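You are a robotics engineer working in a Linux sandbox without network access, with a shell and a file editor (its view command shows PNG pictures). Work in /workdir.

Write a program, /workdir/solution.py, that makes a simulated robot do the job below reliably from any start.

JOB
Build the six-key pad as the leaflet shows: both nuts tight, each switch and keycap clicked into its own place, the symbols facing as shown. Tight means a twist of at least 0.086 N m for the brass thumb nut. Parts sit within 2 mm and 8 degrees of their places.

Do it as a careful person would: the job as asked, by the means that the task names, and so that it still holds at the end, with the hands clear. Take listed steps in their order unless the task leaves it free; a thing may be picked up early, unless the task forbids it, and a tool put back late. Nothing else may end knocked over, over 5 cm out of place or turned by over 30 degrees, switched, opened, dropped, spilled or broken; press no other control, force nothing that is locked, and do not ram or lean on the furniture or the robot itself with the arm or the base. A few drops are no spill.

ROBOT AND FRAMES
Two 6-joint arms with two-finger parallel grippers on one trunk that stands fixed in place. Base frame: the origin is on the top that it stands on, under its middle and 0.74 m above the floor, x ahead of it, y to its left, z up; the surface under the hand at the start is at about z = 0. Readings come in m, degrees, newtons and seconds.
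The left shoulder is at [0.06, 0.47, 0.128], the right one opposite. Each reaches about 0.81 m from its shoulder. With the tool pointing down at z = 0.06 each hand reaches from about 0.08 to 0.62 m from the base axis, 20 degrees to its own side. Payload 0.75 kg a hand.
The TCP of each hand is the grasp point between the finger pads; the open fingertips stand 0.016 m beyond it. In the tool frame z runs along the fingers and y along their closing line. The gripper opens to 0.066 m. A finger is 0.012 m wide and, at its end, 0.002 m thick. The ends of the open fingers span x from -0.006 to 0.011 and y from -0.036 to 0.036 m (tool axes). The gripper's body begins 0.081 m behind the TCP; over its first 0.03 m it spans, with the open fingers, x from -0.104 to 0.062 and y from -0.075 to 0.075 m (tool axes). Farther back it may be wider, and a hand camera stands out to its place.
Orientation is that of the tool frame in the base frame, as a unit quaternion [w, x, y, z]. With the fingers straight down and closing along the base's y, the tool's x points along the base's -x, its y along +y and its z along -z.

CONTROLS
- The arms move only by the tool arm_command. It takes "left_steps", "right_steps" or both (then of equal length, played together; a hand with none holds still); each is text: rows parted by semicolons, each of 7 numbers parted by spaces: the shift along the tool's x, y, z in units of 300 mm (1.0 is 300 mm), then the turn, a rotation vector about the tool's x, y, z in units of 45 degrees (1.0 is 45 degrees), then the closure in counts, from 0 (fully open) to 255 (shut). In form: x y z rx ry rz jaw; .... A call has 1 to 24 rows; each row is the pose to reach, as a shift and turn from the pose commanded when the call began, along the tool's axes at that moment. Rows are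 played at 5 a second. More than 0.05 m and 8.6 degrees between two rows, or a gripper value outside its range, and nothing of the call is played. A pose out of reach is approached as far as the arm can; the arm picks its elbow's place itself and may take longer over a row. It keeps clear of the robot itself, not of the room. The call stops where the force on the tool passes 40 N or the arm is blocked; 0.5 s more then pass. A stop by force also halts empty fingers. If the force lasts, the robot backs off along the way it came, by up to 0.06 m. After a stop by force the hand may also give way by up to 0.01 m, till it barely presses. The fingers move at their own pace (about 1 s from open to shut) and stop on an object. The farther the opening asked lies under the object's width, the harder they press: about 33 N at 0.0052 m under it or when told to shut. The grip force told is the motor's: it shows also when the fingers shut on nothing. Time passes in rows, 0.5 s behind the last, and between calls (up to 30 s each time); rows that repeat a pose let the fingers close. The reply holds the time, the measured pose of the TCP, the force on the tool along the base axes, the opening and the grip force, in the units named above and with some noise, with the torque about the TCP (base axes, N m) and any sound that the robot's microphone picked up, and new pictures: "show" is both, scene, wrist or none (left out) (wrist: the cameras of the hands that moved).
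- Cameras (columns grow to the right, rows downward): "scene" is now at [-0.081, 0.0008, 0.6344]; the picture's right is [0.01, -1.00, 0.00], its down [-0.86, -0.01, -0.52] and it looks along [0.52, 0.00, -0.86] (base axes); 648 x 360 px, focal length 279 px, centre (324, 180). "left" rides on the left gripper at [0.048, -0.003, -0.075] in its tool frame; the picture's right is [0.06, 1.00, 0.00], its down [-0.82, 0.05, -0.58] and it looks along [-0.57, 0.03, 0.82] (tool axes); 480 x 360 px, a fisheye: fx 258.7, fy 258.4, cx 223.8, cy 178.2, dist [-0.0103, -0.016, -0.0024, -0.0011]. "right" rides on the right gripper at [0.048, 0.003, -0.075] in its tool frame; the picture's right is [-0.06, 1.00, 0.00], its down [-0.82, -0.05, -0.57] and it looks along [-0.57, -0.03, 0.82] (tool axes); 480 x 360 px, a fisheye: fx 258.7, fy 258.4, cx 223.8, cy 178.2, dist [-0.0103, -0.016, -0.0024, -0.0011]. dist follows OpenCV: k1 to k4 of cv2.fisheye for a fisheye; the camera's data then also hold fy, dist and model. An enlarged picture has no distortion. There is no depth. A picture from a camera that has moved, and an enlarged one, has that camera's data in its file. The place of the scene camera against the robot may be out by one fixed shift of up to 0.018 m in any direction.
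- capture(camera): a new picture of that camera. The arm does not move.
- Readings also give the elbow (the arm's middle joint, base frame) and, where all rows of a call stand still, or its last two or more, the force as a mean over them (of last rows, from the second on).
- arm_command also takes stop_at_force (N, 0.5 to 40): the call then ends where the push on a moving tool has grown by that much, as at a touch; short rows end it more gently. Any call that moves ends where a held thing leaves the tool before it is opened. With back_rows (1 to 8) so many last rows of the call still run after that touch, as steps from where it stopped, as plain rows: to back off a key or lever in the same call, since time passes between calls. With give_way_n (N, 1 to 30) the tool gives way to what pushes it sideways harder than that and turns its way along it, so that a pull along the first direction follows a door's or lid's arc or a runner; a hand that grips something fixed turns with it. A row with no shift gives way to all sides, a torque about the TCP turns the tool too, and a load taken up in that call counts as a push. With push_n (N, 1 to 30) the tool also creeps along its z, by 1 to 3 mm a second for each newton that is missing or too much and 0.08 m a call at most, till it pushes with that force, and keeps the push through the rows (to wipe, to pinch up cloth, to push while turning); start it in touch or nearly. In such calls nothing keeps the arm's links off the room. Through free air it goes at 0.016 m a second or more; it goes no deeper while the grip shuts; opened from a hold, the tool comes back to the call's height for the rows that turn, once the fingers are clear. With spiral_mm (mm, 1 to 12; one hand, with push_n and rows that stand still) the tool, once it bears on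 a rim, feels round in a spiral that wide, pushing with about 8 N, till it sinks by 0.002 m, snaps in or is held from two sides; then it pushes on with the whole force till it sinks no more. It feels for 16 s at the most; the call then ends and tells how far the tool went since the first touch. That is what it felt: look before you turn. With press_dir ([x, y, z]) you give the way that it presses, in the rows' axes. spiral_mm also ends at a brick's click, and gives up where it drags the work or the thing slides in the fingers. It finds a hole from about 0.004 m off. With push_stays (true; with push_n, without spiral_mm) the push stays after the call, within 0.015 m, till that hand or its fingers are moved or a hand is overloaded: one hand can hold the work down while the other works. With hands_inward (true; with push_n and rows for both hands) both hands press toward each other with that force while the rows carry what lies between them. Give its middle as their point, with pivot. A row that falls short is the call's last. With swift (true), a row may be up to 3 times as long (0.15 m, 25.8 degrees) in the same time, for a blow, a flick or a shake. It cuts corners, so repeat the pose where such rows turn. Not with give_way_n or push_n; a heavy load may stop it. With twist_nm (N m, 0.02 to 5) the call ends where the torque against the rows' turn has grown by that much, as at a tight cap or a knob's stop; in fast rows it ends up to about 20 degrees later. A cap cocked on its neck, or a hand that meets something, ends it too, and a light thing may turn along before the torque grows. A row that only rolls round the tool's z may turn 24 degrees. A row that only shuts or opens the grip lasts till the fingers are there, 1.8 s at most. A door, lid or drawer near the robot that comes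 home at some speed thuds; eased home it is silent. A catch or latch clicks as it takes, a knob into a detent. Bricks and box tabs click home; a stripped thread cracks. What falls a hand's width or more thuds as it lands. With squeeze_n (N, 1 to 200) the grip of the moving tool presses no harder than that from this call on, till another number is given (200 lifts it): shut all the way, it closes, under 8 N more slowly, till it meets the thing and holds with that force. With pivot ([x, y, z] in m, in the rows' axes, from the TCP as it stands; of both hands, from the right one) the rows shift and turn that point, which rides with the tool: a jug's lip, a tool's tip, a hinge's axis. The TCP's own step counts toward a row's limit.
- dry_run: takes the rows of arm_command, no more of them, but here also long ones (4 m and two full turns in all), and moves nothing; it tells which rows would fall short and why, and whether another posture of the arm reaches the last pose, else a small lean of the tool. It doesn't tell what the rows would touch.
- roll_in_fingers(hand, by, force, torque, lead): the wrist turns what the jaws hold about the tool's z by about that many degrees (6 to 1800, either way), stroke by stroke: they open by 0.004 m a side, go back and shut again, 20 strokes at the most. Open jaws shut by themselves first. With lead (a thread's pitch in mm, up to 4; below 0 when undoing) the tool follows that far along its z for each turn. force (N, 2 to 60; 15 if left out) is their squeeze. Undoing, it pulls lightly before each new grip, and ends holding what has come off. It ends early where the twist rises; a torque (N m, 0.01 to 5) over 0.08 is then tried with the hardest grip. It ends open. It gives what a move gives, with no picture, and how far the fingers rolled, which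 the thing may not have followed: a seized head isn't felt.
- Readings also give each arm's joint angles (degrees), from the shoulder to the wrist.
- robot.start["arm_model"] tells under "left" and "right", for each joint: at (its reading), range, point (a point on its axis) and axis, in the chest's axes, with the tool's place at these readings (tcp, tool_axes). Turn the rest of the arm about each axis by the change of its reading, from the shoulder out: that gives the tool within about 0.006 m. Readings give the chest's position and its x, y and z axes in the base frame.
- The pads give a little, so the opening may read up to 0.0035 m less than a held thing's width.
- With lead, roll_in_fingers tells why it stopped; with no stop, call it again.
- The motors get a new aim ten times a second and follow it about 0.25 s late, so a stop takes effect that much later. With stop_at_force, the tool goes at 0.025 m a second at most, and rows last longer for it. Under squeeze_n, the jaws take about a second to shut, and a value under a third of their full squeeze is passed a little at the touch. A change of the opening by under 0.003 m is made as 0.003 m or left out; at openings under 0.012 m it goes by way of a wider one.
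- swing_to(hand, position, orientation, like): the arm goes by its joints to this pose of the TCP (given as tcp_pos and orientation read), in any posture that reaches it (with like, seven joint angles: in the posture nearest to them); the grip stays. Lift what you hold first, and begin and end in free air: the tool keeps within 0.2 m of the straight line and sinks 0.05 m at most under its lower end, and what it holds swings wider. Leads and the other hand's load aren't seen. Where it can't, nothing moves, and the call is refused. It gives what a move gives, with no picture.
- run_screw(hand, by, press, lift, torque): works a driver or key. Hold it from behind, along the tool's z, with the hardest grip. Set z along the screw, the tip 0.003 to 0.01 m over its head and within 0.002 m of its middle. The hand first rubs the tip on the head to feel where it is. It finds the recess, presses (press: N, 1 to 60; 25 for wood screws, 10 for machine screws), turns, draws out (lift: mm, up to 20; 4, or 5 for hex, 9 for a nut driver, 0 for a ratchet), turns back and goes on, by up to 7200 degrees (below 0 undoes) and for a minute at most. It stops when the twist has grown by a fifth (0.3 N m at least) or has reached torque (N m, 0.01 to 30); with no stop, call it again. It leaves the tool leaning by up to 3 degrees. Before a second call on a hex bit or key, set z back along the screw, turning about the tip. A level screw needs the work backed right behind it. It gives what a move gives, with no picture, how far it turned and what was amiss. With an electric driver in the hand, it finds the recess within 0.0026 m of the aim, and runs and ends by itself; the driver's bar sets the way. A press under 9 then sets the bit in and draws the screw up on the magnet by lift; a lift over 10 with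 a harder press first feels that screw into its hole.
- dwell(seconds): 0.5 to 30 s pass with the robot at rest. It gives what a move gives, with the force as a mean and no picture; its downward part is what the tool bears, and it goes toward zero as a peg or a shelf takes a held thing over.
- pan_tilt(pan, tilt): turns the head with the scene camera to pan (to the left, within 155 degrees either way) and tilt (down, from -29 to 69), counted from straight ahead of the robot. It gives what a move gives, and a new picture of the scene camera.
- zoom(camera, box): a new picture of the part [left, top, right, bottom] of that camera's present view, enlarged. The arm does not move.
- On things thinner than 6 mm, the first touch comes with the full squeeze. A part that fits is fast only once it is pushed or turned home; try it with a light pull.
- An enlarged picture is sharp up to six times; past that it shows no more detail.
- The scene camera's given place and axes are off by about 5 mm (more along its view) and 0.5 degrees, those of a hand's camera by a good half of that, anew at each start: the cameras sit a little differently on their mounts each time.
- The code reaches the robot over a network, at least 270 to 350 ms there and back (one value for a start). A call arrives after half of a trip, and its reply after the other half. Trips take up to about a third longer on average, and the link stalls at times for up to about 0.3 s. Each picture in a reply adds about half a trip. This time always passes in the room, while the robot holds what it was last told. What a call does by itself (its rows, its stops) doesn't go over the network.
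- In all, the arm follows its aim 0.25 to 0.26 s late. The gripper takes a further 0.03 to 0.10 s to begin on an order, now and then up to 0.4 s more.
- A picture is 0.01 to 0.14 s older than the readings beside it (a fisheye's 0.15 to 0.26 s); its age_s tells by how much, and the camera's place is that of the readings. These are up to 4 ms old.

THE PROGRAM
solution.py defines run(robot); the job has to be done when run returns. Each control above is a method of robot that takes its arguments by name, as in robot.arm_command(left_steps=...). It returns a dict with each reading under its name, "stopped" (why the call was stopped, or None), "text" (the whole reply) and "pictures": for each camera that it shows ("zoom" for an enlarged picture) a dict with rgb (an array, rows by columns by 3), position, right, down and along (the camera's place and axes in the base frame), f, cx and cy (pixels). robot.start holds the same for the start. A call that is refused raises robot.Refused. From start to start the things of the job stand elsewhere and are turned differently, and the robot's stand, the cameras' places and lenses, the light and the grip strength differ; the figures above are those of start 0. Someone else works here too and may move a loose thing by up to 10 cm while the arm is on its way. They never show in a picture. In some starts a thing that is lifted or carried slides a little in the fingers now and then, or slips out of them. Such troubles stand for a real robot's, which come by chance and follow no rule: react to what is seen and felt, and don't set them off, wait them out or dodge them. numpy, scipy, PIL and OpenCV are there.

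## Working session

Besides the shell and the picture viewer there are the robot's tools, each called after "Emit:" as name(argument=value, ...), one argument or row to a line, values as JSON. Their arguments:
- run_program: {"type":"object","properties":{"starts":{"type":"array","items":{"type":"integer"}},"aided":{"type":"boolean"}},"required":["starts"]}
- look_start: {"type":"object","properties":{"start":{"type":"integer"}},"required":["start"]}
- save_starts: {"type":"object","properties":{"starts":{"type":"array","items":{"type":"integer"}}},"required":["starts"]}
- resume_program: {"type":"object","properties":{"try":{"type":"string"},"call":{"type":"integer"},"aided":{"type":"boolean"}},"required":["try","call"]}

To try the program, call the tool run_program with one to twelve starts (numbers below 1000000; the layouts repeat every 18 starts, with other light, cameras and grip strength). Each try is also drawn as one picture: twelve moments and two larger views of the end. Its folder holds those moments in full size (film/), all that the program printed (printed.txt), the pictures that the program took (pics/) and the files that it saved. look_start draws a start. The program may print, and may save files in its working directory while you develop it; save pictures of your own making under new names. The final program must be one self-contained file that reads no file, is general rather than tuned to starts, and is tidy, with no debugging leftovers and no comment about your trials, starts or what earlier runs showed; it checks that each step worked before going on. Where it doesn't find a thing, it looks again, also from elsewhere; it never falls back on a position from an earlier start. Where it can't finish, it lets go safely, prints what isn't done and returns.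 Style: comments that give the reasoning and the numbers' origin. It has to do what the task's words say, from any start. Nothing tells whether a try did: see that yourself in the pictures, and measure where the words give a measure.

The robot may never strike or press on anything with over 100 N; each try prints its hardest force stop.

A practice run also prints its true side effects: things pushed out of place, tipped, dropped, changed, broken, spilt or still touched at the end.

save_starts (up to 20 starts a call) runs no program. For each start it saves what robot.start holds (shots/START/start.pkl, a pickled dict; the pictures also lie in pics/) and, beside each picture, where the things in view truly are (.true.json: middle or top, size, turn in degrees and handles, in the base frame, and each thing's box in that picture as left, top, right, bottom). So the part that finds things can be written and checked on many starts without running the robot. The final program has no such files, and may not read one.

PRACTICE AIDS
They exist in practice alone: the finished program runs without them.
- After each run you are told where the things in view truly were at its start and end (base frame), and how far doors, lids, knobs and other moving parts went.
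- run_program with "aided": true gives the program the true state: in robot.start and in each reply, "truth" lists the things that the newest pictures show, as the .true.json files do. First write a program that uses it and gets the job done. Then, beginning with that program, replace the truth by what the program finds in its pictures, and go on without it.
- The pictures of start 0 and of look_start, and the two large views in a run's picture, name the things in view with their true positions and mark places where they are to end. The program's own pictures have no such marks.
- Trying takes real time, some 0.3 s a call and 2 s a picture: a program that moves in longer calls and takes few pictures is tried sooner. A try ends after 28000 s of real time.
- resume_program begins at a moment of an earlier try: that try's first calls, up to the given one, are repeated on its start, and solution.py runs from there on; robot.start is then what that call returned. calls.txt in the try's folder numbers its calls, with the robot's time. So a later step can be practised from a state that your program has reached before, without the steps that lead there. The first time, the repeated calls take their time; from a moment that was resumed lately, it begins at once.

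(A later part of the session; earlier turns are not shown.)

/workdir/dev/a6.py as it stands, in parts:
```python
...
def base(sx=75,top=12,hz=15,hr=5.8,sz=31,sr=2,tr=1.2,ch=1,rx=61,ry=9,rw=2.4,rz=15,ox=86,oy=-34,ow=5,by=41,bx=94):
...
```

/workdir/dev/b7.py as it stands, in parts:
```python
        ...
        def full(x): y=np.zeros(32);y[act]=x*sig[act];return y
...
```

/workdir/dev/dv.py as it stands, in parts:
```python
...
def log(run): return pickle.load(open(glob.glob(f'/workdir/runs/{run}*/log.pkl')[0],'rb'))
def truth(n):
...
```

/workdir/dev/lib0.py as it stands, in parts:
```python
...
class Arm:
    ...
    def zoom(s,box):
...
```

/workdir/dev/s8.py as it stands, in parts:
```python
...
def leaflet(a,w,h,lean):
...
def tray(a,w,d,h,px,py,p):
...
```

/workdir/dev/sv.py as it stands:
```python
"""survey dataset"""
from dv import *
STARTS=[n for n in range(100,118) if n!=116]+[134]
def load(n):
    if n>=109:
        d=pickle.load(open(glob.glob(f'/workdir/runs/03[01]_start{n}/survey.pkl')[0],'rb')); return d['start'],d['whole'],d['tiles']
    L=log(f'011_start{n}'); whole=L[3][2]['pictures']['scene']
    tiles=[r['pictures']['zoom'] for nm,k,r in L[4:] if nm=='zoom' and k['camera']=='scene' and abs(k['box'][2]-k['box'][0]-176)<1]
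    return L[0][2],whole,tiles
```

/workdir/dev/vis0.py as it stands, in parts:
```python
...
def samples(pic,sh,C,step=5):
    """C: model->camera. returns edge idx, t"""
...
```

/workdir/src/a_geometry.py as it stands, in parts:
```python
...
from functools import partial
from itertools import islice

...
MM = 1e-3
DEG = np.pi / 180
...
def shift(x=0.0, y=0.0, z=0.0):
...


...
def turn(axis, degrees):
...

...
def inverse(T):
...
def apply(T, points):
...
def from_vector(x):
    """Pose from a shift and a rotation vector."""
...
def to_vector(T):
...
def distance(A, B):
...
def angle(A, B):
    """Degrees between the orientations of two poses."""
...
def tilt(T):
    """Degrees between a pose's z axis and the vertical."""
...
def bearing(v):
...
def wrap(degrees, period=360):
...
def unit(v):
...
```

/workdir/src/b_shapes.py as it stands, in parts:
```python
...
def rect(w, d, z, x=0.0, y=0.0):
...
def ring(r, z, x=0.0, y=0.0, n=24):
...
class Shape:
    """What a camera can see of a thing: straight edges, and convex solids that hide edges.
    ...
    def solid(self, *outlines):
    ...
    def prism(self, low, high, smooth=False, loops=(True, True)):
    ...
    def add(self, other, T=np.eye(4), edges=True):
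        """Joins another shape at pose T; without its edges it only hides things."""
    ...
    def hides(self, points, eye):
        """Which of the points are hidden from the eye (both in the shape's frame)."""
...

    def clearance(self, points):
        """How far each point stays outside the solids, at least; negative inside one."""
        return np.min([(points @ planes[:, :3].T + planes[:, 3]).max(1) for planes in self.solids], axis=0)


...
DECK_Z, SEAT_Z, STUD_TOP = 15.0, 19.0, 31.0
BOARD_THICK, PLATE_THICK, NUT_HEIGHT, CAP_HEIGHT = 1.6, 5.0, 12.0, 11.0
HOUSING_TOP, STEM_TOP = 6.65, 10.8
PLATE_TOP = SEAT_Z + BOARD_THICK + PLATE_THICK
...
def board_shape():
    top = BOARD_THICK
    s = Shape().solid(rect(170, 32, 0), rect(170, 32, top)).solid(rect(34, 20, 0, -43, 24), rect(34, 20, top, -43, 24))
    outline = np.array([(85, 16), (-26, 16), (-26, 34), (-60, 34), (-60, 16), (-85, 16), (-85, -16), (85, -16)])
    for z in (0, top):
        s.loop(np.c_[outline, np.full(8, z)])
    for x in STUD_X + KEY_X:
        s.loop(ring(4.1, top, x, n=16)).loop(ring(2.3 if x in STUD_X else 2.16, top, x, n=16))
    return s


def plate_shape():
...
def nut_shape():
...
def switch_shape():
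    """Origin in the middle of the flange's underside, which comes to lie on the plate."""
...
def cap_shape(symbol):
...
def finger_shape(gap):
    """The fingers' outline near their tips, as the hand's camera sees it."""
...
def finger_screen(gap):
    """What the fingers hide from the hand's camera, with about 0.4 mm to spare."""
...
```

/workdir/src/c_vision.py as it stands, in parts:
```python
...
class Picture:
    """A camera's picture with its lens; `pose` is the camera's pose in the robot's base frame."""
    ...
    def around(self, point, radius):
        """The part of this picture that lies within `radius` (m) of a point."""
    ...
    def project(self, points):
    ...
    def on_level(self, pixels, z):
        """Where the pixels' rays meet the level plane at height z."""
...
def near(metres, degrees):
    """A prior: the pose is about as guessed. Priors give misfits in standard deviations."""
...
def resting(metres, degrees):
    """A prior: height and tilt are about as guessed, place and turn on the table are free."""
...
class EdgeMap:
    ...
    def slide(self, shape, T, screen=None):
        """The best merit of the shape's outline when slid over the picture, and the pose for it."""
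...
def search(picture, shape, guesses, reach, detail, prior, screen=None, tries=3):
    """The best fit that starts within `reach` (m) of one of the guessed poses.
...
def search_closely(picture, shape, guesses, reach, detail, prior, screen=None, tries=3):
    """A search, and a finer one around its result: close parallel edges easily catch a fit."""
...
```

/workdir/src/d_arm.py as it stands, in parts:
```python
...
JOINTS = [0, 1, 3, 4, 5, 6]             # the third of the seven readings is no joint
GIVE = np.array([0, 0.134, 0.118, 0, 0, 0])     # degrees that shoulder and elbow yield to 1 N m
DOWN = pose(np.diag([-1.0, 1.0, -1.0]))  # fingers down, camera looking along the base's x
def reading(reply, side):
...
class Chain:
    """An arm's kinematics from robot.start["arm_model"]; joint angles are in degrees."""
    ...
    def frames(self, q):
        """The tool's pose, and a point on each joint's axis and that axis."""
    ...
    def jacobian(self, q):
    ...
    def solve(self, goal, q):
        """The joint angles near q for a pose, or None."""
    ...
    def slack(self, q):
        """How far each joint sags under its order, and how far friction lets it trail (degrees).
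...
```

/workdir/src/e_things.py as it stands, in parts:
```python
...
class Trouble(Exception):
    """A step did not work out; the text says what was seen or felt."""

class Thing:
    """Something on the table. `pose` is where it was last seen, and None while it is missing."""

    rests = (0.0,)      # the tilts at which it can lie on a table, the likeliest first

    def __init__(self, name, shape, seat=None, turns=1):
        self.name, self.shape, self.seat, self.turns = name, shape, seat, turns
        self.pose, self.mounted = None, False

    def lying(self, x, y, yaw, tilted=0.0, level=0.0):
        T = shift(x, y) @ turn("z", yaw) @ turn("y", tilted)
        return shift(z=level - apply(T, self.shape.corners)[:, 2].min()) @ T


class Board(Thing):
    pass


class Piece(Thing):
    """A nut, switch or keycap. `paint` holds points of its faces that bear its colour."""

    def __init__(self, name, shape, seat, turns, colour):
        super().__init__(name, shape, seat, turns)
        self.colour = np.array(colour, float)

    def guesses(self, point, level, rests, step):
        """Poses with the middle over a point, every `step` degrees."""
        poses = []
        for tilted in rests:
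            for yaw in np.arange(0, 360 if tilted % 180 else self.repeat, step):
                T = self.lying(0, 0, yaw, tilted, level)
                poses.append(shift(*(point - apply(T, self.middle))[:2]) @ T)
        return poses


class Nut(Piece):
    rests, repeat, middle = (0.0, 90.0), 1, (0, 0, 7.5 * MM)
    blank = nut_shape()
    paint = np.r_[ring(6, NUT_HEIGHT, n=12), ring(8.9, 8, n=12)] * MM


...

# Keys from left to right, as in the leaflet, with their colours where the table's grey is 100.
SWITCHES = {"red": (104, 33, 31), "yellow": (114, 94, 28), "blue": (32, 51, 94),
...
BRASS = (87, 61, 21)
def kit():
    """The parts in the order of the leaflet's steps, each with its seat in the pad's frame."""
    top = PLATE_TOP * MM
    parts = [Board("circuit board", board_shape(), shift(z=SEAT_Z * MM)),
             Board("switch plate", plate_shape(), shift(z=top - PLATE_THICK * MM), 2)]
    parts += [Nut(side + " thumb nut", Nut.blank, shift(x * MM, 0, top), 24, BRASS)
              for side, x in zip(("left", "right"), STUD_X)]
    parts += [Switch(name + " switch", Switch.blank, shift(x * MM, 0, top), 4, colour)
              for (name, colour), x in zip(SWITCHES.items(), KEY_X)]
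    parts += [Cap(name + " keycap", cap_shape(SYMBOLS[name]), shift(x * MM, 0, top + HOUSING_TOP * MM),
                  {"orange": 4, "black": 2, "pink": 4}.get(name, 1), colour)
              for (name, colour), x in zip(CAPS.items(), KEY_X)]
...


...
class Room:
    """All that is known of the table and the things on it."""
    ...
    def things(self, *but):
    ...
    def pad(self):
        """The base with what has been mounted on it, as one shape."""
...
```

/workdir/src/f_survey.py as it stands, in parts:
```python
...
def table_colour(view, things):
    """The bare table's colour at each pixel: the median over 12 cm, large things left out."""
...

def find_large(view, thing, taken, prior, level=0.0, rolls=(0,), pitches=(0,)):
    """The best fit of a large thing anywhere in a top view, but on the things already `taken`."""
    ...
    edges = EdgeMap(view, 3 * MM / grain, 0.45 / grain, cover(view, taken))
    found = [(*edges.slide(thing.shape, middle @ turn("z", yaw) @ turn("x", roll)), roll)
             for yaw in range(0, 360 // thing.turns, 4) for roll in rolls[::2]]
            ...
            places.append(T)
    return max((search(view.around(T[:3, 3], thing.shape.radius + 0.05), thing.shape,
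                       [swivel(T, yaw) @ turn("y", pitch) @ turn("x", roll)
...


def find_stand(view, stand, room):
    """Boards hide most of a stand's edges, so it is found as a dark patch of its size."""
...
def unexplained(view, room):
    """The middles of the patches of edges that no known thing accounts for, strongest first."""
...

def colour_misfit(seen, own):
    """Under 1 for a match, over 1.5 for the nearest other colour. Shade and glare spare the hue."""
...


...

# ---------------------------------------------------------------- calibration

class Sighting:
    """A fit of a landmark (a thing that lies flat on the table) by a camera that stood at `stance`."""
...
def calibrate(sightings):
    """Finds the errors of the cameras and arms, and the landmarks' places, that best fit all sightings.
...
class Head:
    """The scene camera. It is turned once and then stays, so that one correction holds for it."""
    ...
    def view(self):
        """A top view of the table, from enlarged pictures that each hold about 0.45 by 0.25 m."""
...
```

View /workdir/pics/s13.png

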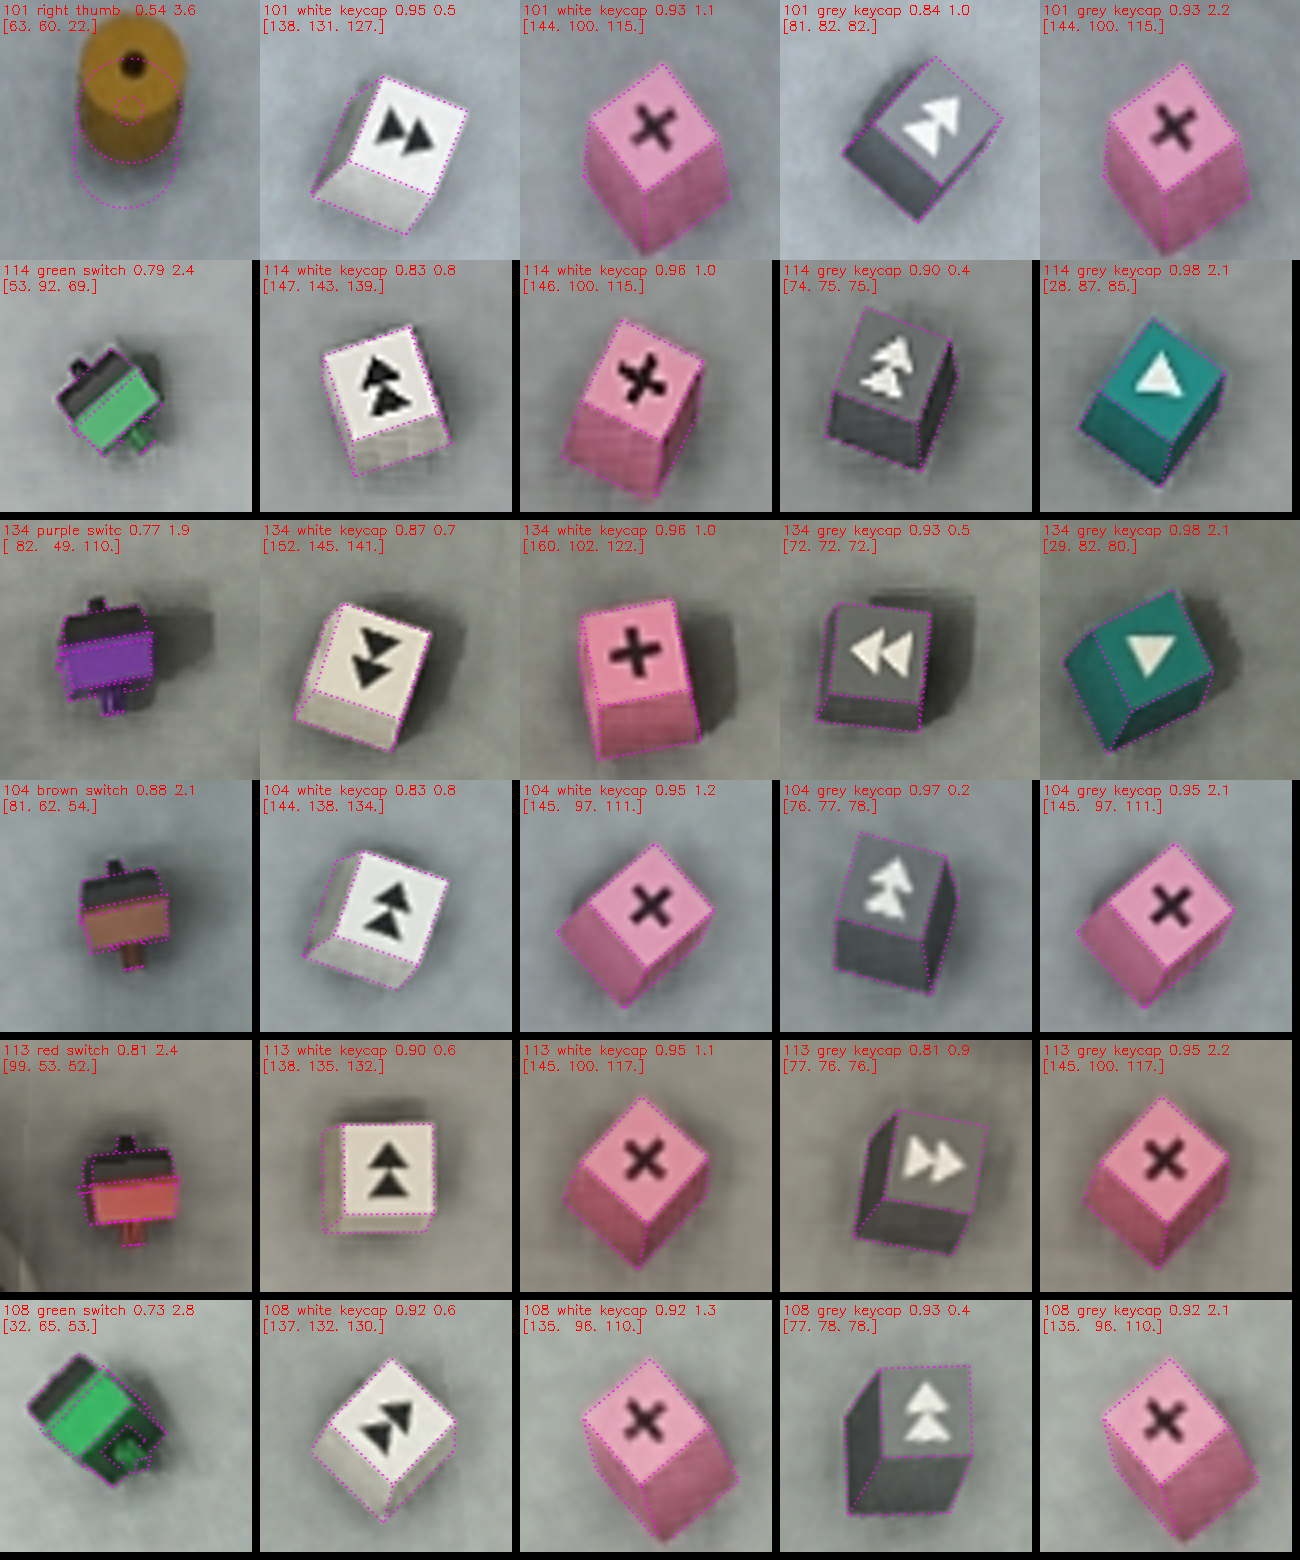

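```bash
cd /workdir
python3 - <<'E'
p='/workdir/src/f_survey.py'; s=open(p).read()
a=s.index('def colour_misfit'); b=s.index('# ---------------------------------------------------------------- calibration')
s=s[:a]+'''def colour_seen(view, table, piece, T):
    paint = piece.paint[~piece.blank.hides(piece.paint, apply(inverse(T), view.pose[:3, 3]))]
    u, v = np.clip(view.project(apply(T, paint)), 0, (view.width - 1, view.height - 1)).round().astype(int).T
    return np.median(100 * view.smooth[v, u] / table[v, u], axis=0)


def colour_misfit(seen, own):
    """About 1 or less for a match, and over 1.5 for the nearest other colour. Shade spares the hue."""
    (light, chroma), (own_light, own_chroma) = ((c.mean(), c - c.mean()) for c in (seen + 1, own))
    vivid, own_vivid = np.linalg.norm(chroma) / light, np.linalg.norm(own_chroma) / own_light
    hue = np.arccos(np.clip(unit(chroma) @ unit(own_chroma), -1, 1)) / DEG * min(1, own_vivid / 0.3) ** 2
    return float(np.linalg.norm([hue / 12, (vivid - own_vivid) / (0.12 + 0.3 * own_vivid),
                                 np.log(light / own_light) / 0.25]))


def find_pieces(view, room, pieces, tumbled):
    """Fits a nut, a switch and a cap to each patch, and shares the patches out by fit and colour.

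    Pieces lie in their likeliest pose unless they may have `tumbled`.
    """
    table = table_colour(view, room.things())
    costs, poses, known = [], [], []
    for pixel in islice(unexplained(view, room), len(pieces) + 10):
        ray = np.concatenate([view.on_level(pixel, z * MM) for z in range(40, -1, -1)])
        level = max(ray[room.clearance(ray) < 0, 2], default=0.0)
        point = view.on_level(pixel, level + 7 * MM)[0]
        patch, screen, tried = view.around(point, 0.04), room.screen(point, 0.02), {}
        for piece in pieces:
            if type(piece) not in tried:
                guesses = [T for z in {0.0, level} for T in piece.guesses(point, z, tumbled, 15)]
                fit = search(patch, piece.blank, guesses, 12 * MM, 0.8 * MM, resting(MM, 1.5), screen)
                twice = any(kind is type(piece) and distance(T, fit.pose) < 5 * MM for kind, T in known)
                known.append((type(piece), fit.pose))
                tried[type(piece)] = fit.pose, colour_seen(view, table, piece, fit.pose), 4 * (1 - fit.share + twice)
        found = [tried[type(piece)] for piece in pieces]
        costs.append([cost + colour_misfit(colour, piece.colour) for piece, (_, colour, cost) in zip(pieces, found)])
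        poses.append([T for T, _, _ in found])
    costs = np.reshape(costs, (-1, len(pieces))).clip(None, 3.5)
    for i, k in zip(*linear_sum_assignment(costs)):
        if costs[i, k] < 3.5:
            piece, T = pieces[k], poses[i][k]
            piece.pose = search_closely(view.around(T[:3, 3], 0.03), piece.shape, piece.facings(T), 3 * MM, 0.7 * MM,
                                        resting(MM, 1.5), room.screen(T[:3, 3], 0.02), tries=4).pose


def still_there(view, room, thing):
    """Whether a top view shows a thing within a few millimetres of where it was."""
    shape = room.pad() if thing is room.base else thing.shape
    point, own = thing.pose[:3, 3], [part for part in room.parts if part.mounted]
    patch = view.around(point, shape.radius + 0.02)
    if min(patch.width, patch.height) < 20:
        return False
    fit = search(patch, shape, [thing.pose], 5 * MM, MM, near(3 * MM, 3), room.screen(point, shape.radius, thing, *own))
    if isinstance(thing, Piece):
        colour = colour_seen(view, table_colour(view, room.things()), thing, fit.pose)
        return fit.share > 0.6 and colour_misfit(colour, thing.colour) < 2
    return fit.share > 0.6


def find_fixtures(view, room, head):
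    """Finds the leaflet, the base and the tray. The last two tell the camera's height and tilt."""
    guesses = [shift(0.48) @ turn("z", yaw) for yaw in range(-30, 31, 2)]
    room.leaflet.pose = search(view, room.leaflet.shape, guesses, 0.2, 3 * MM, resting(6 * MM, 0.5)).pose
    head.sightings = []
    for thing in (room.base, room.tray):
        thing.pose = None
        fit = find_large(view, thing, thing.shape, room.things(), resting(10 * MM, 1))
        if fit.share > 0.55:
            thing.pose = fit.pose
            head.sightings.append(Sighting(head, inverse(head.correction) @ view.pose, thing, view, fit))
    if room.base.pose is None:
        raise Trouble("the scene camera shows no base")
    calibrate(head.sightings)
    change = head.viewpoint(head.sightings[0].stance) @ inverse(view.pose)
    view.pose, room.leaflet.pose = change @ view.pose, change @ room.leaflet.pose


def find_missing(view, room, tumbled):
    """Looks all over a top view for the things that have no pose."""
    if room.base.pose is None:
        loose = [thing for thing in room.things() if not thing.mounted]
        fit = find_large(view, room.base, room.pad(), loose, resting(MM, 0.3))
        room.base.pose = fit.pose if fit.share > 0.55 else None
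    for board in room.parts[1::-1]:
        if board.pose is None and not board.mounted:
            # Half off its stand, a board leans by up to 35 degrees across and 8 along.
            fit = find_large(view, board, board.shape, [t for t in room.things() if t not in room.stands],
                             resting(30 * MM, 15), 8 * MM, (-30, -15, 0, 15, 30), (-6, 0, 6))
            board.pose = fit.pose if fit.share > 0.65 else None
    for stand in room.stands:
        if stand.pose is None:
            stand.pose = find_stand(view, stand, room)
    pieces = [piece for piece in room.parts[2:] if piece.pose is None and not piece.mounted]
    if pieces:
        find_pieces(view, room, pieces, tumbled)


'''+s[b:]
s=s.replace("def find_large(view, thing, taken,","def find_large(view, thing, shape, taken,").replace("edges.slide(thing.shape, middle","edges.slide(shape, middle").replace("view.around(T[:3, 3], thing.shape.radius + 0.05), thing.shape,","view.around(T[:3, 3], shape.radius + 0.05), shape,")
open(p,'w').write(s)

p='/workdir/src/b_shapes.py'; s=open(p).read()
s=s.replace('''    def clearance(self, points):''','''    def samples(self, step):
        """Points along all edges, no more than `step` apart."""
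        return np.concatenate([np.linspace(a, b, int(np.linalg.norm(a - b) / step) + 2)[1:]
                               for a, b in zip(self.edges[:, :3], self.edges[:, 3:6])])

    def clearance(self, points):''')
s=s.replace('''    s = Shape().solid(rect(170, 32, 0), rect(170, 32, top)).solid(rect(34, 20, 0, -43, 24), rect(34, 20, top, -43, 24))
''','''    s = Shape().solid(rect(170, 32, 0), rect(170, 32, top)).solid(rect(34, 20, 0, -43, 24), rect(34, 20, top, -43, 24))
    s.solid(rect(28, 13, top, -43, 27), rect(28, 13, 5, -43, 27))      # the socket and the chip on the tab
''')
s+='''

def finger_body():
    """Points on the hull of the finger at +y, with the jaws shut."""
    s = Shape()
    sections = [np.array([(front, inner, z), (rear, inner, z), (rear, outer, z), ((front + rear) / 2, outer, z),
                          (front, outer, z)])
                for z, rear, front, inner, outer in ((0, -5.5, 5.5, 0, 2), (-25, -15, 12, 2, 13), (-70, -33, 29, 6, 30))]
    tip = Shape().prism(sections[0], sections[1], loops=(True, False))
    return np.r_[tip.samples(2.5 * MM), s.prism(sections[1], sections[2]).samples(8 * MM)]


def gripper_body():
    """Points on the rail, the camera and the bracket opposite it."""
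    s = Shape().box(68, 152, -122, -92, -2).box(34, 30, -112, -84, 47).box(80, 52, -145, -108, -70)
    return s.samples(12 * MM)
'''
open(p,'w').write(s)

p='/workdir/src/e_things.py'; s=open(p).read()
a=s.index('class Thing:'); b=s.index('# Keys from left')
s=s[:a]+'''class Thing:
    """Something on the table. `pose` is where it was last seen, and None while it is missing.

    A part has a `seat` in the pad's frame, and looks the same at so many `turns` about its z.
    """

    def __init__(self, name, shape, seat=None, turns=1):
        self.name, self.shape, self.seat, self.turns = name, shape, seat, turns
        self.pose, self.mounted = None, False

    def lying(self, x, y, yaw, tilted=0.0, level=0.0):
        T = shift(x, y) @ turn("z", yaw) @ turn("y", tilted)
        return shift(z=level - apply(T, self.shape.corners)[:, 2].min()) @ T

    def like(self, T, other):
        """Of the poses that look the same as T, the one nearest to the other."""
        R = T[:3, :3].T @ other[:3, :3]
        yaw = bearing((R[0, 0] + R[1, 1], R[1, 0] - R[0, 1]))
        return T @ turn("z", yaw - wrap(yaw, 360 / self.turns))

    def facings(self, T):
        """The poses that only a symbol tells from T."""
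        return [T]


# For each kind of part: `width` (mm) between the jaws, their `squeeze` (N), the height above its
# seat at which it begins to engage (`entry`), and the tilts at which it can lie (`rests`).

class Board(Thing):
    width, squeeze, rests, middle = 32.0, 25, (0.0,), (0, 0, 0)

    def __init__(self, name, shape, bottom, turns, places, depths):
        super().__init__(name, shape, shift(z=bottom * MM), turns)
        self.entry = (STUD_TOP - bottom) * MM
        self.places, self.depths = places, depths       # where the fingertips may go (x and z, mm)


class Piece(Thing):
    """A nut, switch or keycap. `paint` holds points of its faces that bear its colour.

    To seat it, the fingertips reach down to its height `tips`; else they pinch it at its `middle`.
    """

    def __init__(self, name, shape, seat, turns, colour):
        super().__init__(name, shape, seat, turns)
        self.colour = np.array(colour, float)

    def guesses(self, point, level, tumbled, step):
        """Poses with the middle over a point, every `step` degrees."""
        poses = []
        for tilted in self.rests if tumbled else self.rests[:1]:
            for yaw in np.arange(0, 360 if tilted % 180 else self.repeat, step):
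                T = self.lying(0, 0, yaw, tilted, level)
                poses.append(shift(*(point - apply(T, self.middle))[:2]) @ T)
        return poses


class Nut(Piece):
    width, squeeze, entry, rests, repeat = 18.0, 20, (STUD_TOP - PLATE_TOP) * MM, (0.0, 90.0), 1
    middle, tips, blank = (0, 0, 7.5 * MM), 4 * MM, nut_shape()
    paint = np.r_[ring(6, NUT_HEIGHT, n=12), ring(8.9, 8, n=12)] * MM


class Switch(Piece):
    width, squeeze, entry, rests, repeat = 15.0, 25, 4.9 * MM, (101.0, 32.0, 138.0), 90
    middle, tips, blank = (0, 0, 0.6 * MM), 2.5 * MM, switch_shape()
    paint = np.array([apply(turn("z", a), (7.02, y, 3.9)) for a in range(0, 360, 90) for y in range(-4, 5, 2)]) * MM


class Cap(Piece):
    width, squeeze, entry, rests, repeat = 17.5, 25, (STEM_TOP - HOUSING_TOP) * MM, (0.0, 96.5, 180.0), 90
    middle, tips, blank = (0, 0, 5.5 * MM), 3 * MM, cap_shape([])
    paint = np.r_[rect(12, 12, CAP_HEIGHT), ring(6.5, CAP_HEIGHT, n=4), ring(8.38, 5.5, n=4)] * MM

    def facings(self, T):
        return [T @ turn("z", yaw) for yaw in range(0, 360 // self.turns, 90)]


'''+s[b:]
s=s.replace('''    parts = [Board("circuit board", board_shape(), shift(z=SEAT_Z * MM)),
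             Board("switch plate", plate_shape(), shift(z=top - PLATE_THICK * MM), 2)]
''','''    # The board's tab begins at x = -26, and the plate comes to lie on the board.
    parts = [Board("circuit board", board_shape(), SEAT_Z, 1, (0, -14, 14, 28, 42, 56), (-2, -1, 0, 0.6)),
             Board("switch plate", plate_shape(), SEAT_Z + BOARD_THICK, 2, (0, -14, 14, -28, 28, -42, 42, -56, 56), (1.2, 2.4))]
''').replace("top), 24, BRASS)","top), 360, BRASS)")
open(p,'w').write(s)
E
cat > src/g_hand.py <<'E'
from f_survey import *


# ---------------------------------------------------------------- one hand: moving, gripping, looking

FULL_GAP = 66.0                         # mm, at a closure of 0 counts
TIPS = shift(3.4 * MM, 0, 15.8 * MM)    # the fingers' ends, from the TCP
WRIST = 0.215                           # from the fingers' ends back to the wrist's middle
FINGER, GRIPPER = finger_body(), gripper_body()


class Hand:
    """An arm with its gripper and camera.

    The readings come from the motors and are off by millimetres and degrees, so two chains
    are kept: `told` is what the robot believes, `chain` is calibrated with the camera. Poses
    outside this class are the calibrated ones.
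    """

    # How large each error tends to be: joint zeros (degrees), the arm's stand, the fingers.
    ERRORS = np.r_[0.8, 0.7, 0.7, 2.3, 1.0, 3.0, [2.5 * MM] * 3, [0.5 * DEG] * 3,
                   0.5 * MM, 0.5 * MM, 1.2 * MM, [0.3 * DEG] * 3]

    def __init__(self, robot, side, room):
        self.robot, self.side, self.room = robot, side, room
        self.told, self.chain = Chain(robot.start, side), Chain(robot.start, side)
        self.shoulder = self.told.points[1]
        self.lens = Picture(robot.start["pictures"][side])
        self.camera = inverse(self.told.home @ TIPS) @ self.lens.pose
        self.chain.flange = TIPS
        self.opening = FULL_GAP
        self.held, self.grasp = None, None      # the part in the fingers, and its pose in the tool's frame
        self.heard = ""
        self.note(robot.start)
        self.order, self.adrift = reading(robot.start, side), True

    def set_errors(self, x):
        self.chain.offsets = x[:6]
        self.chain.mount = shift(*self.shoulder) @ from_vector(x[6:12]) @ shift(*-self.shoulder)
        self.chain.flange = TIPS @ from_vector(x[12:])

    def viewpoint(self, q):
        return self.chain.tool(q) @ self.camera

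    @property
    def pose(self):
        return self.chain.tool(self.q)

    def note(self, reply):
        angles = np.array(reply[self.side + "_joint angles"])[JOINTS]
        finer = self.told.solve(reading(reply, self.side), angles)
        self.q = angles if finer is None or np.abs(finer - angles).max() > 1 else finer
        self.gap, self.moved = reply[self.side + "_finger_gap"] / MM, True
        self.force = np.array(reply[self.side + "_wrist_force"])
        self.torque = np.array(reply[self.side + "_wrist_torque"])
        self.heard += "".join(line for line in reply["text"].splitlines() if line.startswith("heard"))
        return reply

    # ---- what is within reach, and what is in the way

    def stretch(self, goal):
        return float(np.linalg.norm(apply(goal, (0, 0, -WRIST)) - self.shoulder))

    def headroom(self, q):
        return float(np.minimum(q - self.told.limits[:, 0], self.told.limits[:, 1] - q).min())

    def joints(self, goal):
        """Joint angles for a pose, with the elbow up and the wrist bent down, or None."""
        if self.stretch(goal) > 0.603:      # upper arm and forearm together are 0.606 m long
            return None
        toward = apply(goal, (0, 0, -WRIST)) - self.shoulder
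        q = np.array([self.told.axes[0, 2] * bearing(toward), 20.0, 55, 0, 100, 0])
        home, _, axes = self.chain.frames(q)
        q[5] = to_vector(goal @ inverse(home))[3:] @ axes[5] / DEG
        q = self.chain.solve(goal, q)
        if q is None:
            return None
        q = wrap(q)
        return q if self.headroom(q) > 3 and q[2] > 12 and q[4] > 15 else None

    def clearance(self, poses, gap, *but, load=None):
        """The least room that the gripper, and the points `load` in it, have at these poses.

        Places are less certain far from the fingertips, so the hull grows by 6 % of that distance.
        """
        finger = FINGER + (0, gap / 2 * MM, 0)
        points = np.r_[finger, finger * (1, -1, 1), GRIPPER, np.zeros((0, 3)) if load is None else load]
        radii = -0.06 * points[:, 2].clip(None, 0)
        points, radii = np.r_[points, [(0, 0, -z) for z in (0.15, 0.18, 0.21, 0.23)]], np.r_[radii, [0.05] * 4]
        placed = [apply(T, points) for T in poses]
        # The forearm runs from the wrist toward the elbow, roughly level.
        placed = [np.r_[p, p[-2] + np.outer((0.05, 0.1, 0.15, 0.2), unit((self.shoulder - p[-2]) * (1, 1, 0)))]
                  for p in placed]
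        placed, radii = np.concatenate(placed), np.tile(np.r_[radii, [0.045] * 4], len(poses))
        return float((self.room.clearance(placed, *but, limit=0.07) - radii).min()), float((placed[:, 2] - radii).min())

    # ---- moving

    def anchor(self):
        """Rows count from the last order, which a stop leaves unknown: gives a known one again."""
        order = self.told.tool(self.q - self.told.slack(self.q)[0])
        x, y, z, w = Rotation.from_matrix(order[:3, :3]).as_quat()
        try:
            self.note(self.robot.swing_to(hand=self.side, position=order[:3, 3].tolist(), orientation=[w, x, y, z]))
        except self.robot.Refused:
            return
        self.order, self.adrift = order, False

    def play(self, poses, may_stop=False, **options):
        """Plays up to 24 poses, as the robot counts them, as rows."""
        closure = round(255 * (1 - self.opening / FULL_GAP))
        steps = [to_vector(inverse(self.order) @ T) / ((0.3,) * 3 + (45 * DEG,) * 3) for T in poses]
        rows = ";".join(" ".join(f"{v:.6f}" for v in step) + f" {closure}" for step in steps)
        reply = self.note(self.robot.arm_command(**{self.side + "_steps": rows}, **options))
        self.order = poses[-1]
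        if reply["stopped"]:
            self.order, self.adrift = reading(reply, self.side), True
            if not may_stop:
                raise Trouble(reply["stopped"])
        return reply["stopped"]

    def send(self, orders, **options):
        """Plays joint orders as rows, each within a row's limits of 0.05 m and 8.6 degrees."""
        poses, last = [], self.order
        for goal in map(self.told.tool, orders):
            n = int(max(distance(last, goal) / 0.047, angle(last, goal) / 8.3)) + 1
            step = to_vector(inverse(last) @ goal)
            poses += [last @ from_vector(step * i / n) for i in range(1, n + 1)]
            last = goal
        for i in range(0, len(poses), 24):
            stopped = self.play(poses[i:i + 24], **options)
            if stopped:
                return stopped
        return None

    def follow(self, path, **options):
        """Leads the joints along a path, ordering ahead of it by their sag and friction."""
        orders, last = [], self.q
        for q in path:
            sag, friction = self.told.slack(q)
            orders.append(q - sag + friction * np.clip((q - last) / 0.1, -1, 1))
            last = q
        return self.send(orders, **options)

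    def line(self, goal, step):
        """The joint path of a straight move, `step` metres a row."""
        start = self.pose
        n = int(max(distance(start, goal) / step, angle(start, goal) / 6)) + 1
        twist, path = to_vector(inverse(start) @ goal), [self.q]
        for i in range(1, n + 1):
            q = self.chain.solve(start @ from_vector(twist * i / n), path[-1])
            if q is None or self.headroom(q) < 0:
                raise Trouble("a straight move leaves the arm's reach")
            path.append(q)
        return path[1:]

    def glide(self, goal, step=0.012, **options):
        return self.follow(self.line(goal, step), **options)

    def raised(self, q, height):
        """Joint angles with the fingertips lifted to a height, drawn inward where the reach asks for it."""
        T = self.chain.tool(q)
        if T[2, 3] >= height:
            return q
        inward = unit((self.shoulder - T[:3, 3]) * (1, 1, 0))
        for back in (0, 0.015, 0.04, -0.03):
            goal = shift(*inward * back + (0, 0, height - T[2, 3])) @ T
            lifted = self.chain.solve(goal, q) if self.stretch(goal) < 0.6 else None
            if lifted is not None and self.headroom(lifted) > 1 and lifted[4] > 10:
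                return lifted
        return q - (0, (height - T[2, 3]) / 0.4 / DEG, 0, 0, 0, 0)

    def routes(self, end):
        """Ways to the joint angles `end` as lists of corners, the shortest first."""
        if distance(self.pose, self.chain.tool(end)) < 0.05:
            yield [end]
        for height in (0.06, 0.085, 0.12):
            yield [self.raised(self.q, height), self.raised(end, height), end]
        # With the arm drawn in to 0.33 m, the gripper can turn clear of the mast and the leaflet.
        for height in (0.06, 0.1):
            start, stop = self.raised(self.q, height), self.raised(end, height)
            yield [start, np.array([start[0], -4, 92, 0, 92, start[5]]), np.array([stop[0], -4, 92, 0, 92, stop[5]]), stop, end]

    def travel(self, goal, margin=0.012):
        """Goes to a pose by the first way that keeps `margin` from all things, or the roomiest."""
        end = self.joints(goal)
        if end is None:
            raise Trouble("a pose is out of reach")
        load = None if self.held is None else apply(self.grasp, self.held.shape.samples(6 * MM))
        gap = max(self.gap, self.opening)

        def room(path):
            return min(self.clearance([self.chain.tool(q) for q in path], gap, self.held, load=load))

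        enough, best = min(margin, room([self.q]), room([end])) - MM, (-1.0, None)
        for corners in self.routes(end):
            path, fine = [], []
            for a, b in zip([self.q] + corners, corners):
                span = distance(self.chain.tool(a), self.chain.tool(b)) / 0.035
                n = int(max(span, angle(self.chain.tool(a), self.chain.tool(b)) / 8, np.abs(b - a).max() / 7)) + 1
                # The arm is two rows late, so a corner is held that long.
                path += list(np.linspace(a, b, n + 1)[1:]) + [b] * 2 * bool(np.abs(b - a).max() > 0.5)
                fine += list(np.linspace(a, b, 2 * n + 1)[1:])
            best = max(best, (room(fine), path), key=lambda way: way[0])
            if best[0] >= enough:
                break
        if best[0] < min(enough, 2 * MM) - MM:
            raise Trouble("there is no free way")
        if self.adrift:
            self.anchor()
        self.follow(best[1])

    def park(self):
        """Beside the work, where the arm hides nothing from the scene camera."""
        goal = shift(0.3, 0.96 * self.shoulder[1], 0.19) @ DOWN
        if distance(self.pose, goal) > 0.03:
            self.travel(goal)

    def settle(self, goal, across=0.6 * MM, upright=0.8 * MM, points=((0, 0, 0),), tries=6):
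        """Corrects the pose till the given points of the tool are where they should be.

        The joints stick and slip by 0.1 to 0.2 degrees, so each try lands anew within about 0.5 mm.
        """
        for attempt in range(tries + 1):
            self.rest()
            miss = apply(goal, points) - apply(self.pose, points)
            good = np.linalg.norm(miss[:, :2], axis=1).max() < across and np.abs(miss[:, 2]).max() < upright
            if good or attempt == tries:
                return good
            self.glide(goal)

    def press(self, goal, *newtons, **options):
        """Bears straight down at `goal` with each force for a row.

        The soft joints are springs: each is ordered ahead by what its share of the force bends it.
        An order that simply lies deeper would also shove sideways, by half as much.
        """
        q = self.chain.solve(goal, self.q)
        if q is None:
            raise Trouble("a pose is out of reach")
        sag, friction = self.told.slack(q)
        levers = -self.chain.jacobian(q)[1][2] / DEG * (0, 1, 1, 0, 0, 0)
        return self.send([q - sag + (friction * np.sign(levers) + GIVE * levers * force) * (force > 0)
                          for force in newtons], **options)

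    def hold(self, rows=1, **options):
        """Repeats the last order, as while the fingers move."""
        return self.play([self.order] * rows, **options)

    def roll(self, degrees, step=23.0, **options):
        """Turns the wrist's last joint alone, so that the rest of the arm stays put."""
        n = int(abs(degrees) / step) + 1
        # A row's turn is told from the call's start, so a call keeps under half a turn.
        for rows in np.array_split(np.arange(n), max(n // 24, abs(degrees) // 170) + 1):
            stopped = self.play([self.order @ turn("z", degrees / n * (i + 1)) for i in range(len(rows))], **options)
            if stopped:
                return stopped
        return None

    def open(self, gap):
        self.opening, self.held = min(gap, FULL_GAP), None
        self.hold(may_stop=True)

    def grip(self, newtons):
        self.opening = 0.0
        self.hold(squeeze_n=newtons)

    # ---- looking

    def rest(self):
        """Lets the arm come to a stand: it creeps on for a moment after a move."""
        if self.moved:
            self.note(self.robot.dwell(seconds=0.5))
        self.moved = False

    def look(self, points=None, margin=0.0):
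        """The whole view, or an enlarged one of the points (sharp up to six times: 80 pixels)."""
        self.rest()
        viewpoint = self.viewpoint(self.q)
        if points is None:
            picture = Picture(self.robot.capture(camera=self.side)["pictures"][self.side])
        else:
            seen = apply(inverse(viewpoint), points)
            pixels, size = self.lens.pixels(seen), np.array([self.lens.width, self.lens.height])
            low, high = pixels.min(0).clip(0, size), pixels.max(0).clip(0, size)
            half = np.clip((high - low).max() / 2 + margin * self.lens.focal[0] / np.linalg.norm(seen.mean(0)), 40, 150)
            middle = np.clip((low + high) / 2, half + 1, size - half - 1)
            box = np.r_[middle - half, middle + half].tolist()
            picture = Picture(self.robot.zoom(camera=self.side, box=box)["pictures"]["zoom"])
        picture.pose = viewpoint
        return picture

    def screen(self, point, radius, *but):
        """What may hide something within `radius` of a point: the fingers, their load and other things."""
        screen = self.room.screen(point, radius, self.held, *but).add(finger_screen(self.gap), self.pose, edges=False)
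        if self.held is not None and self.held not in but:
            screen.add(self.held.shape, self.pose @ self.grasp, edges=False)
        return screen

    def find_fingers(self):
        """The camera sits about 3 mm off its given place; the fingers' outline shows where."""
        fingers = finger_shape(self.gap)
        picture = self.look(apply(self.pose, fingers.edges[:, :3]), 0.02)
        picture.pose = self.camera
        guesses = [shift(*self.camera[:3, 2] * depth * MM) for depth in range(-8, 9, 2)]
        fit = search(picture, fingers, guesses, 10 * MM, 0.6 * MM, lambda _, T: near(3 * MM, 0.3)(np.eye(4), T))
        if fit.share > 0.75:
            self.camera = inverse(fit.pose) @ self.camera
        return fit.share > 0.75
E
cat > src/h_plan.py <<'E'
from g_hand import *


# ---------------------------------------------------------------- choosing grasps and places

BACK = 0.03             # the hand comes in along its fingers from this far
EXTRA_MOVE = 4.0        # what it is worth to save putting a part down once more, in units of strain()
UPRIGHT = 45            # a piece that tilts less than this can be taken as it is to be seated


class Grasp:
    """A way for a hand to hold a part: the tool's pose in the part's frame, and the jaws' opening (mm)."""

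    def __init__(self, hand, purpose, tool, opening, cost):
        self.hand, self.purpose, self.tool, self.opening, self.cost = hand, purpose, tool, opening, cost


def next_rest(part, tilted):
    """The pose, one step nearer to upright, to lay a piece down in."""
    return max((rest for rest in part.rests if rest < tilted - 20), default=0.0)


def holds(part, T, purpose):
    """Tool poses in the part's frame, each with a cost, for a part at pose T.

    To "seat" it, the fingers lie along its axis. To "move" it, they come from above. To "roll" a
    lying piece over, they lean toward its top, so that leaning the other way stands it up.
    """
    if isinstance(part, Board):
        across = np.arcsin(T[2, 1]) / DEG
        for x, (i, z), lean, flip in product(part.places, enumerate(part.depths), (0, 12, -12, 24, -24), (0, 180)):
            for roll in (0,) if abs(across) < 10 else (0, -across / 2):
                tips = shift(x * MM, 0, (z + 2 * abs(np.sin(lean * DEG))) * MM)
                yield ((x / 35) ** 2 + (lean / 12) ** 2 + i * 0.7 + abs(roll) / 8,
                       tips @ turn("x", roll) @ turn("y", lean) @ turn("z", flip) @ DOWN)
        return
    first = bearing(T[2, :2]) if isinstance(part, Nut) and tilt(T) > UPRIGHT else 0
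    for yaw in first + np.arange(0, 360, 30 if isinstance(part, Nut) and tilt(T) < UPRIGHT else 90):
        facing = turn("z", yaw)
        up = (T @ facing)[2, :3]
        if abs(up[1]) > 0.35:
            continue
        tilted = np.arctan2(-up[0], up[2]) / DEG
        if purpose == "seat":
            # A nut sits on the axis of the wrist's roll, and the others in the middle of the pads.
            aside, leans = (-TIPS[0, 3], (0,)) if isinstance(part, Nut) else (0, (0, 10, -10, 20, -20))
            for lean in leans:
                tips = shift(aside, 0, part.tips + 5 * MM * abs(np.sin(lean * DEG)))
                yield (lean / 8) ** 2, facing @ tips @ turn("y", lean) @ DOWN
            continue
        for lean in (0, 12, -12, 24, -24, 36, -36) if purpose == "move" else np.sign(tilted) * np.array([42, 37, 32]):
            # The camera's side of the gripper can go lower than the bracket's.
            after = lean - tilted + np.sign(tilted) * next_rest(part, abs(tilted))
            cost = (lean / 20) ** 2 if purpose == "move" else ((lean + after + 12) / 12) ** 2
            yield cost, facing @ shift(*part.middle) @ turn("y", lean - tilted) @ DOWN @ shift(z=2 * MM)


def strain(hand, goal, gap, part, way=None):
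    """How awkward a tool pose is: about 0 for an easy one, and infinite where it can't be had.

    The hand comes along its fingers, or straight down by `way` metres.
    """
    before = goal @ shift(z=-BACK) if way is None else shift(z=way) @ goal
    if max(hand.stretch(goal), hand.stretch(before)) > 0.602:
        return np.inf
    room, height = hand.clearance([goal, pose(goal[:3, :3], (goal[:3, 3] + before[:3, 3]) / 2), before], gap, part)
    if room < 0.4 * MM or height < -0.3 * MM:
        return np.inf
    q = hand.joints(goal)
    if q is None or hand.joints(before) is None:
        return np.inf
    excess = np.array([(hand.stretch(goal) - 0.53) / 0.028, (40 - q[4]) / 10, abs(q[3]) / 70, abs(q[5]) / 250,
                       (10 - hand.headroom(q)) / 4, (4 * MM - room) / (1.8 * MM), (0.6 * MM - height) / MM])
    return float((excess.clip(0) ** 2).sum())


def seat_pose(hand, part, tool, pad):
    """The least awkward of the like-looking seat poses for a part held by `tool`, and its strain."""
    best = np.inf, None
    for k in range(min(part.turns, 12)):
        seat = pad @ part.seat @ turn("z", k * 360 / min(part.turns, 12))
        goal = seat @ tool
        if isinstance(part, Nut):
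            cost = strain(hand, goal, part.width + 9, part, 0.02) if hand.stretch(goal) < 0.6 else np.inf
        elif abs(goal[:3, 1] @ pad[:3, 1]) > 0.7:       # the jaws close across the row, where there is room
            cost = strain(hand, goal, part.width + 7, part, part.entry + 0.012)
        else:
            continue
        best = min(best, (cost, seat), key=lambda found: found[0])
    return best


def best_grasp(hands, part, T, purpose, limit=np.inf):
    """The least costly grasp of a part at pose T, or None."""
    best = None
    for cost, tool in sorted(holds(part, T, purpose), key=lambda hold: hold[0]):
        for hand in hands:
            for spare in (12, 8, 5):        # mm by which the jaws open wider than the part
                total = cost + (12 - spare) / 5
                if total >= limit:
                    break
                total += strain(hand, T @ tool, part.width + spare, part)
                if total < limit and purpose == "seat":
                    total += seat_pose(hand, part, tool, hand.room.base.pose)[0]
                if total < limit:
                    best, limit = Grasp(hand, purpose, tool, part.width + spare, total), total
    return best


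def seating_costs(hands, part):
    """For each hand, the least that seating a part costs it, however well the part lies."""
    return {hand: min(cost + seat_pose(hand, part, tool, hand.room.base.pose)[0]
                      for cost, tool in sorted(holds(part, np.eye(4), "seat"), key=lambda hold: hold[0])[:24])
            for hand in hands}


def next_grasp(hands, part, T, limit=np.inf):
    """The grasp that takes a part at pose T a step on toward its seat, or None."""
    return best_grasp(hands, part, T, "seat" if tilt(T) < UPRIGHT else "roll", limit)


def choose_grasp(hands, part):
    """Takes a part a step on if that is easy enough, and else moves it to a better place first."""
    least = min(seating_costs(hands, part).values())
    if least == np.inf:
        raise Trouble("neither hand can reach its seat")
    onward = next_grasp(hands, part, part.pose)
    if onward is not None and onward.cost < EXTRA_MOVE + least * (onward.purpose == "seat"):
        return onward
    aside = best_grasp(hands, part, part.pose, "move")
    if onward is not None and (aside is None or onward.cost < aside.cost + EXTRA_MOVE + least * (onward.purpose == "seat")):
        return onward
    return aside


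def free_spots(hand, taker, part):
    """Bare places on the table that both hands reach, the best first."""
    xs, ys = np.meshgrid(np.arange(0.06, 0.47, 0.01), np.arange(-0.3, 0.301, 0.01))
    points = np.c_[xs.ravel(), ys.ravel(), np.full(xs.size, 2 * MM)]
    room = hand.room.clearance(points, part, limit=0.06)
    costs = ((0.06 - room) / 0.02) ** 2 + np.linalg.norm(points - hand.pose[:3, 3], axis=1) / 0.25
    for arm in (hand, taker):
        reach = np.linalg.norm(points - arm.shoulder, axis=1)
        costs += ((reach - 0.53).clip(0) / 0.028) ** 2 + ((0.36 - reach).clip(0) / 0.05) ** 2
    costs[room < 0.02] = np.inf
    while costs.min() < 30:
        best = points[costs.argmin()]
        yield best
        costs[np.linalg.norm(points - best, axis=1) < 0.025] = np.inf


def choose_spot(hands, hand, roll):
    """A pose on the table for the part in the hand, from which the next step is easy; or None."""
    part, tool = hand.held, inverse(hand.grasp)
    seating = seating_costs(hands, part)
    taker = min(hands, key=lambda other: seating[other] - (other is hand))
    # The part is laid down by a turn about the jaws' closing line.
    now = hand.pose @ hand.grasp
    closing = bearing(tool[:2, 1])
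    facing = turn("z", closing - 90 - (0 if isinstance(part, Nut) else wrap(closing, 90)))
    up = (now @ facing)[2, :3]
    tilted = np.arctan2(-up[0], up[2]) / DEG
    rest = next_rest(part, tilt(part.pose)) if roll else min(part.rests, key=lambda rest: abs(rest - tilt(part.pose)))
    best, limit, outline = None, np.inf, part.shape.samples(8 * MM)
    for tried, spot in enumerate(islice(free_spots(hand, taker, part), 40)):
        for yaw in range(0, 360, 15 if isinstance(part, Board) else 30):
            T = part.lying(*spot[:2], yaw, np.copysign(rest, tilted)) @ inverse(facing)
            room = hand.room.clearance(apply(T, outline), part).min()
            cost = tried * 0.2 + (max(0, 0.014 - room) / 0.005) ** 2 if room > 4 * MM else np.inf
            if cost < limit:
                cost += strain(hand, T @ tool, part.width + 10, part, 0.02)
            onward = next_grasp([taker], part, T, min(limit - cost, 15 + seating[taker])) if cost < limit else None
            if cost < limit:
                cost += 50 if onward is None else onward.cost
            if cost < limit:
                best, limit = T, cost
        if limit < tried * 0.5 + 1 + seating[taker] * (rest < UPRIGHT):
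            break
    return best
E
sed -i 's/from itertools import islice/from itertools import islice, product/' src/a_geometry.py
cat > dev/p1.py <<'E'
from sv import *
from h_plan import *
import time
class R: pass
def setup(n):
    v=Picture(pickle.load(open('/workdir/dev/tops.pkl','rb'))[n]); r=R(); r.start=load(n)[0]; room=Room(r.start); head=Head(None); head.centre=shift(*v.pose[:3,3])
    find_fixtures(v,room,head)
    b=truth(n)['keypad base']; D=shift(*b['centre'][:2])@turn('z',b['yaw'])@inverse(room.base.pose); v.pose=D@v.pose
    for t in room.things(room.robot): t.pose=D@t.pose
    find_missing(v,room,False)
    return room,[Hand(r,s,room) for s in('left','right')],v
if __name__=='__main__':
    out={}
    for n in STARTS:
        t0=time.time(); room,H,v=setup(n); t=truth(n); bad=[p.name for p in room.parts if p.pose is None]
        for p in room.parts[8:]:
            if p.name in t and abs(wrap(bearing(p.pose[:3,0])-t[p.name]['yaw'],360/p.turns))>8: bad.append(p.name)
        print(n,round(time.time()-t0,1),bad,[still_there(v,room,p) for p in room.parts+[room.base]].count(False)); out[n]=[x.pose for x in [room.leaflet,room.tray,*room.stands,room.base,*room.parts]]
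    pickle.dump(out,open('poses.pkl','wb'))
E
cd dev; python3 p1.py
```

```text
100 10.0 [] 0
101 10.7 [] 0
102 10.8 [] 0
103 10.1 [] 0
104 10.9 [] 0
105 10.8 [] 0
106 10.9 [] 0
107 10.4 [] 0
108 10.7 [] 0
109 11.1 [] 0
110 10.5 [] 0
111 10.8 [] 0
112 11.1 [] 0
113 10.2 [] 0
114 10.6 [] 0
115 10.8 [] 0
117 10.5 [] 1
134 10.9 [] 0
```

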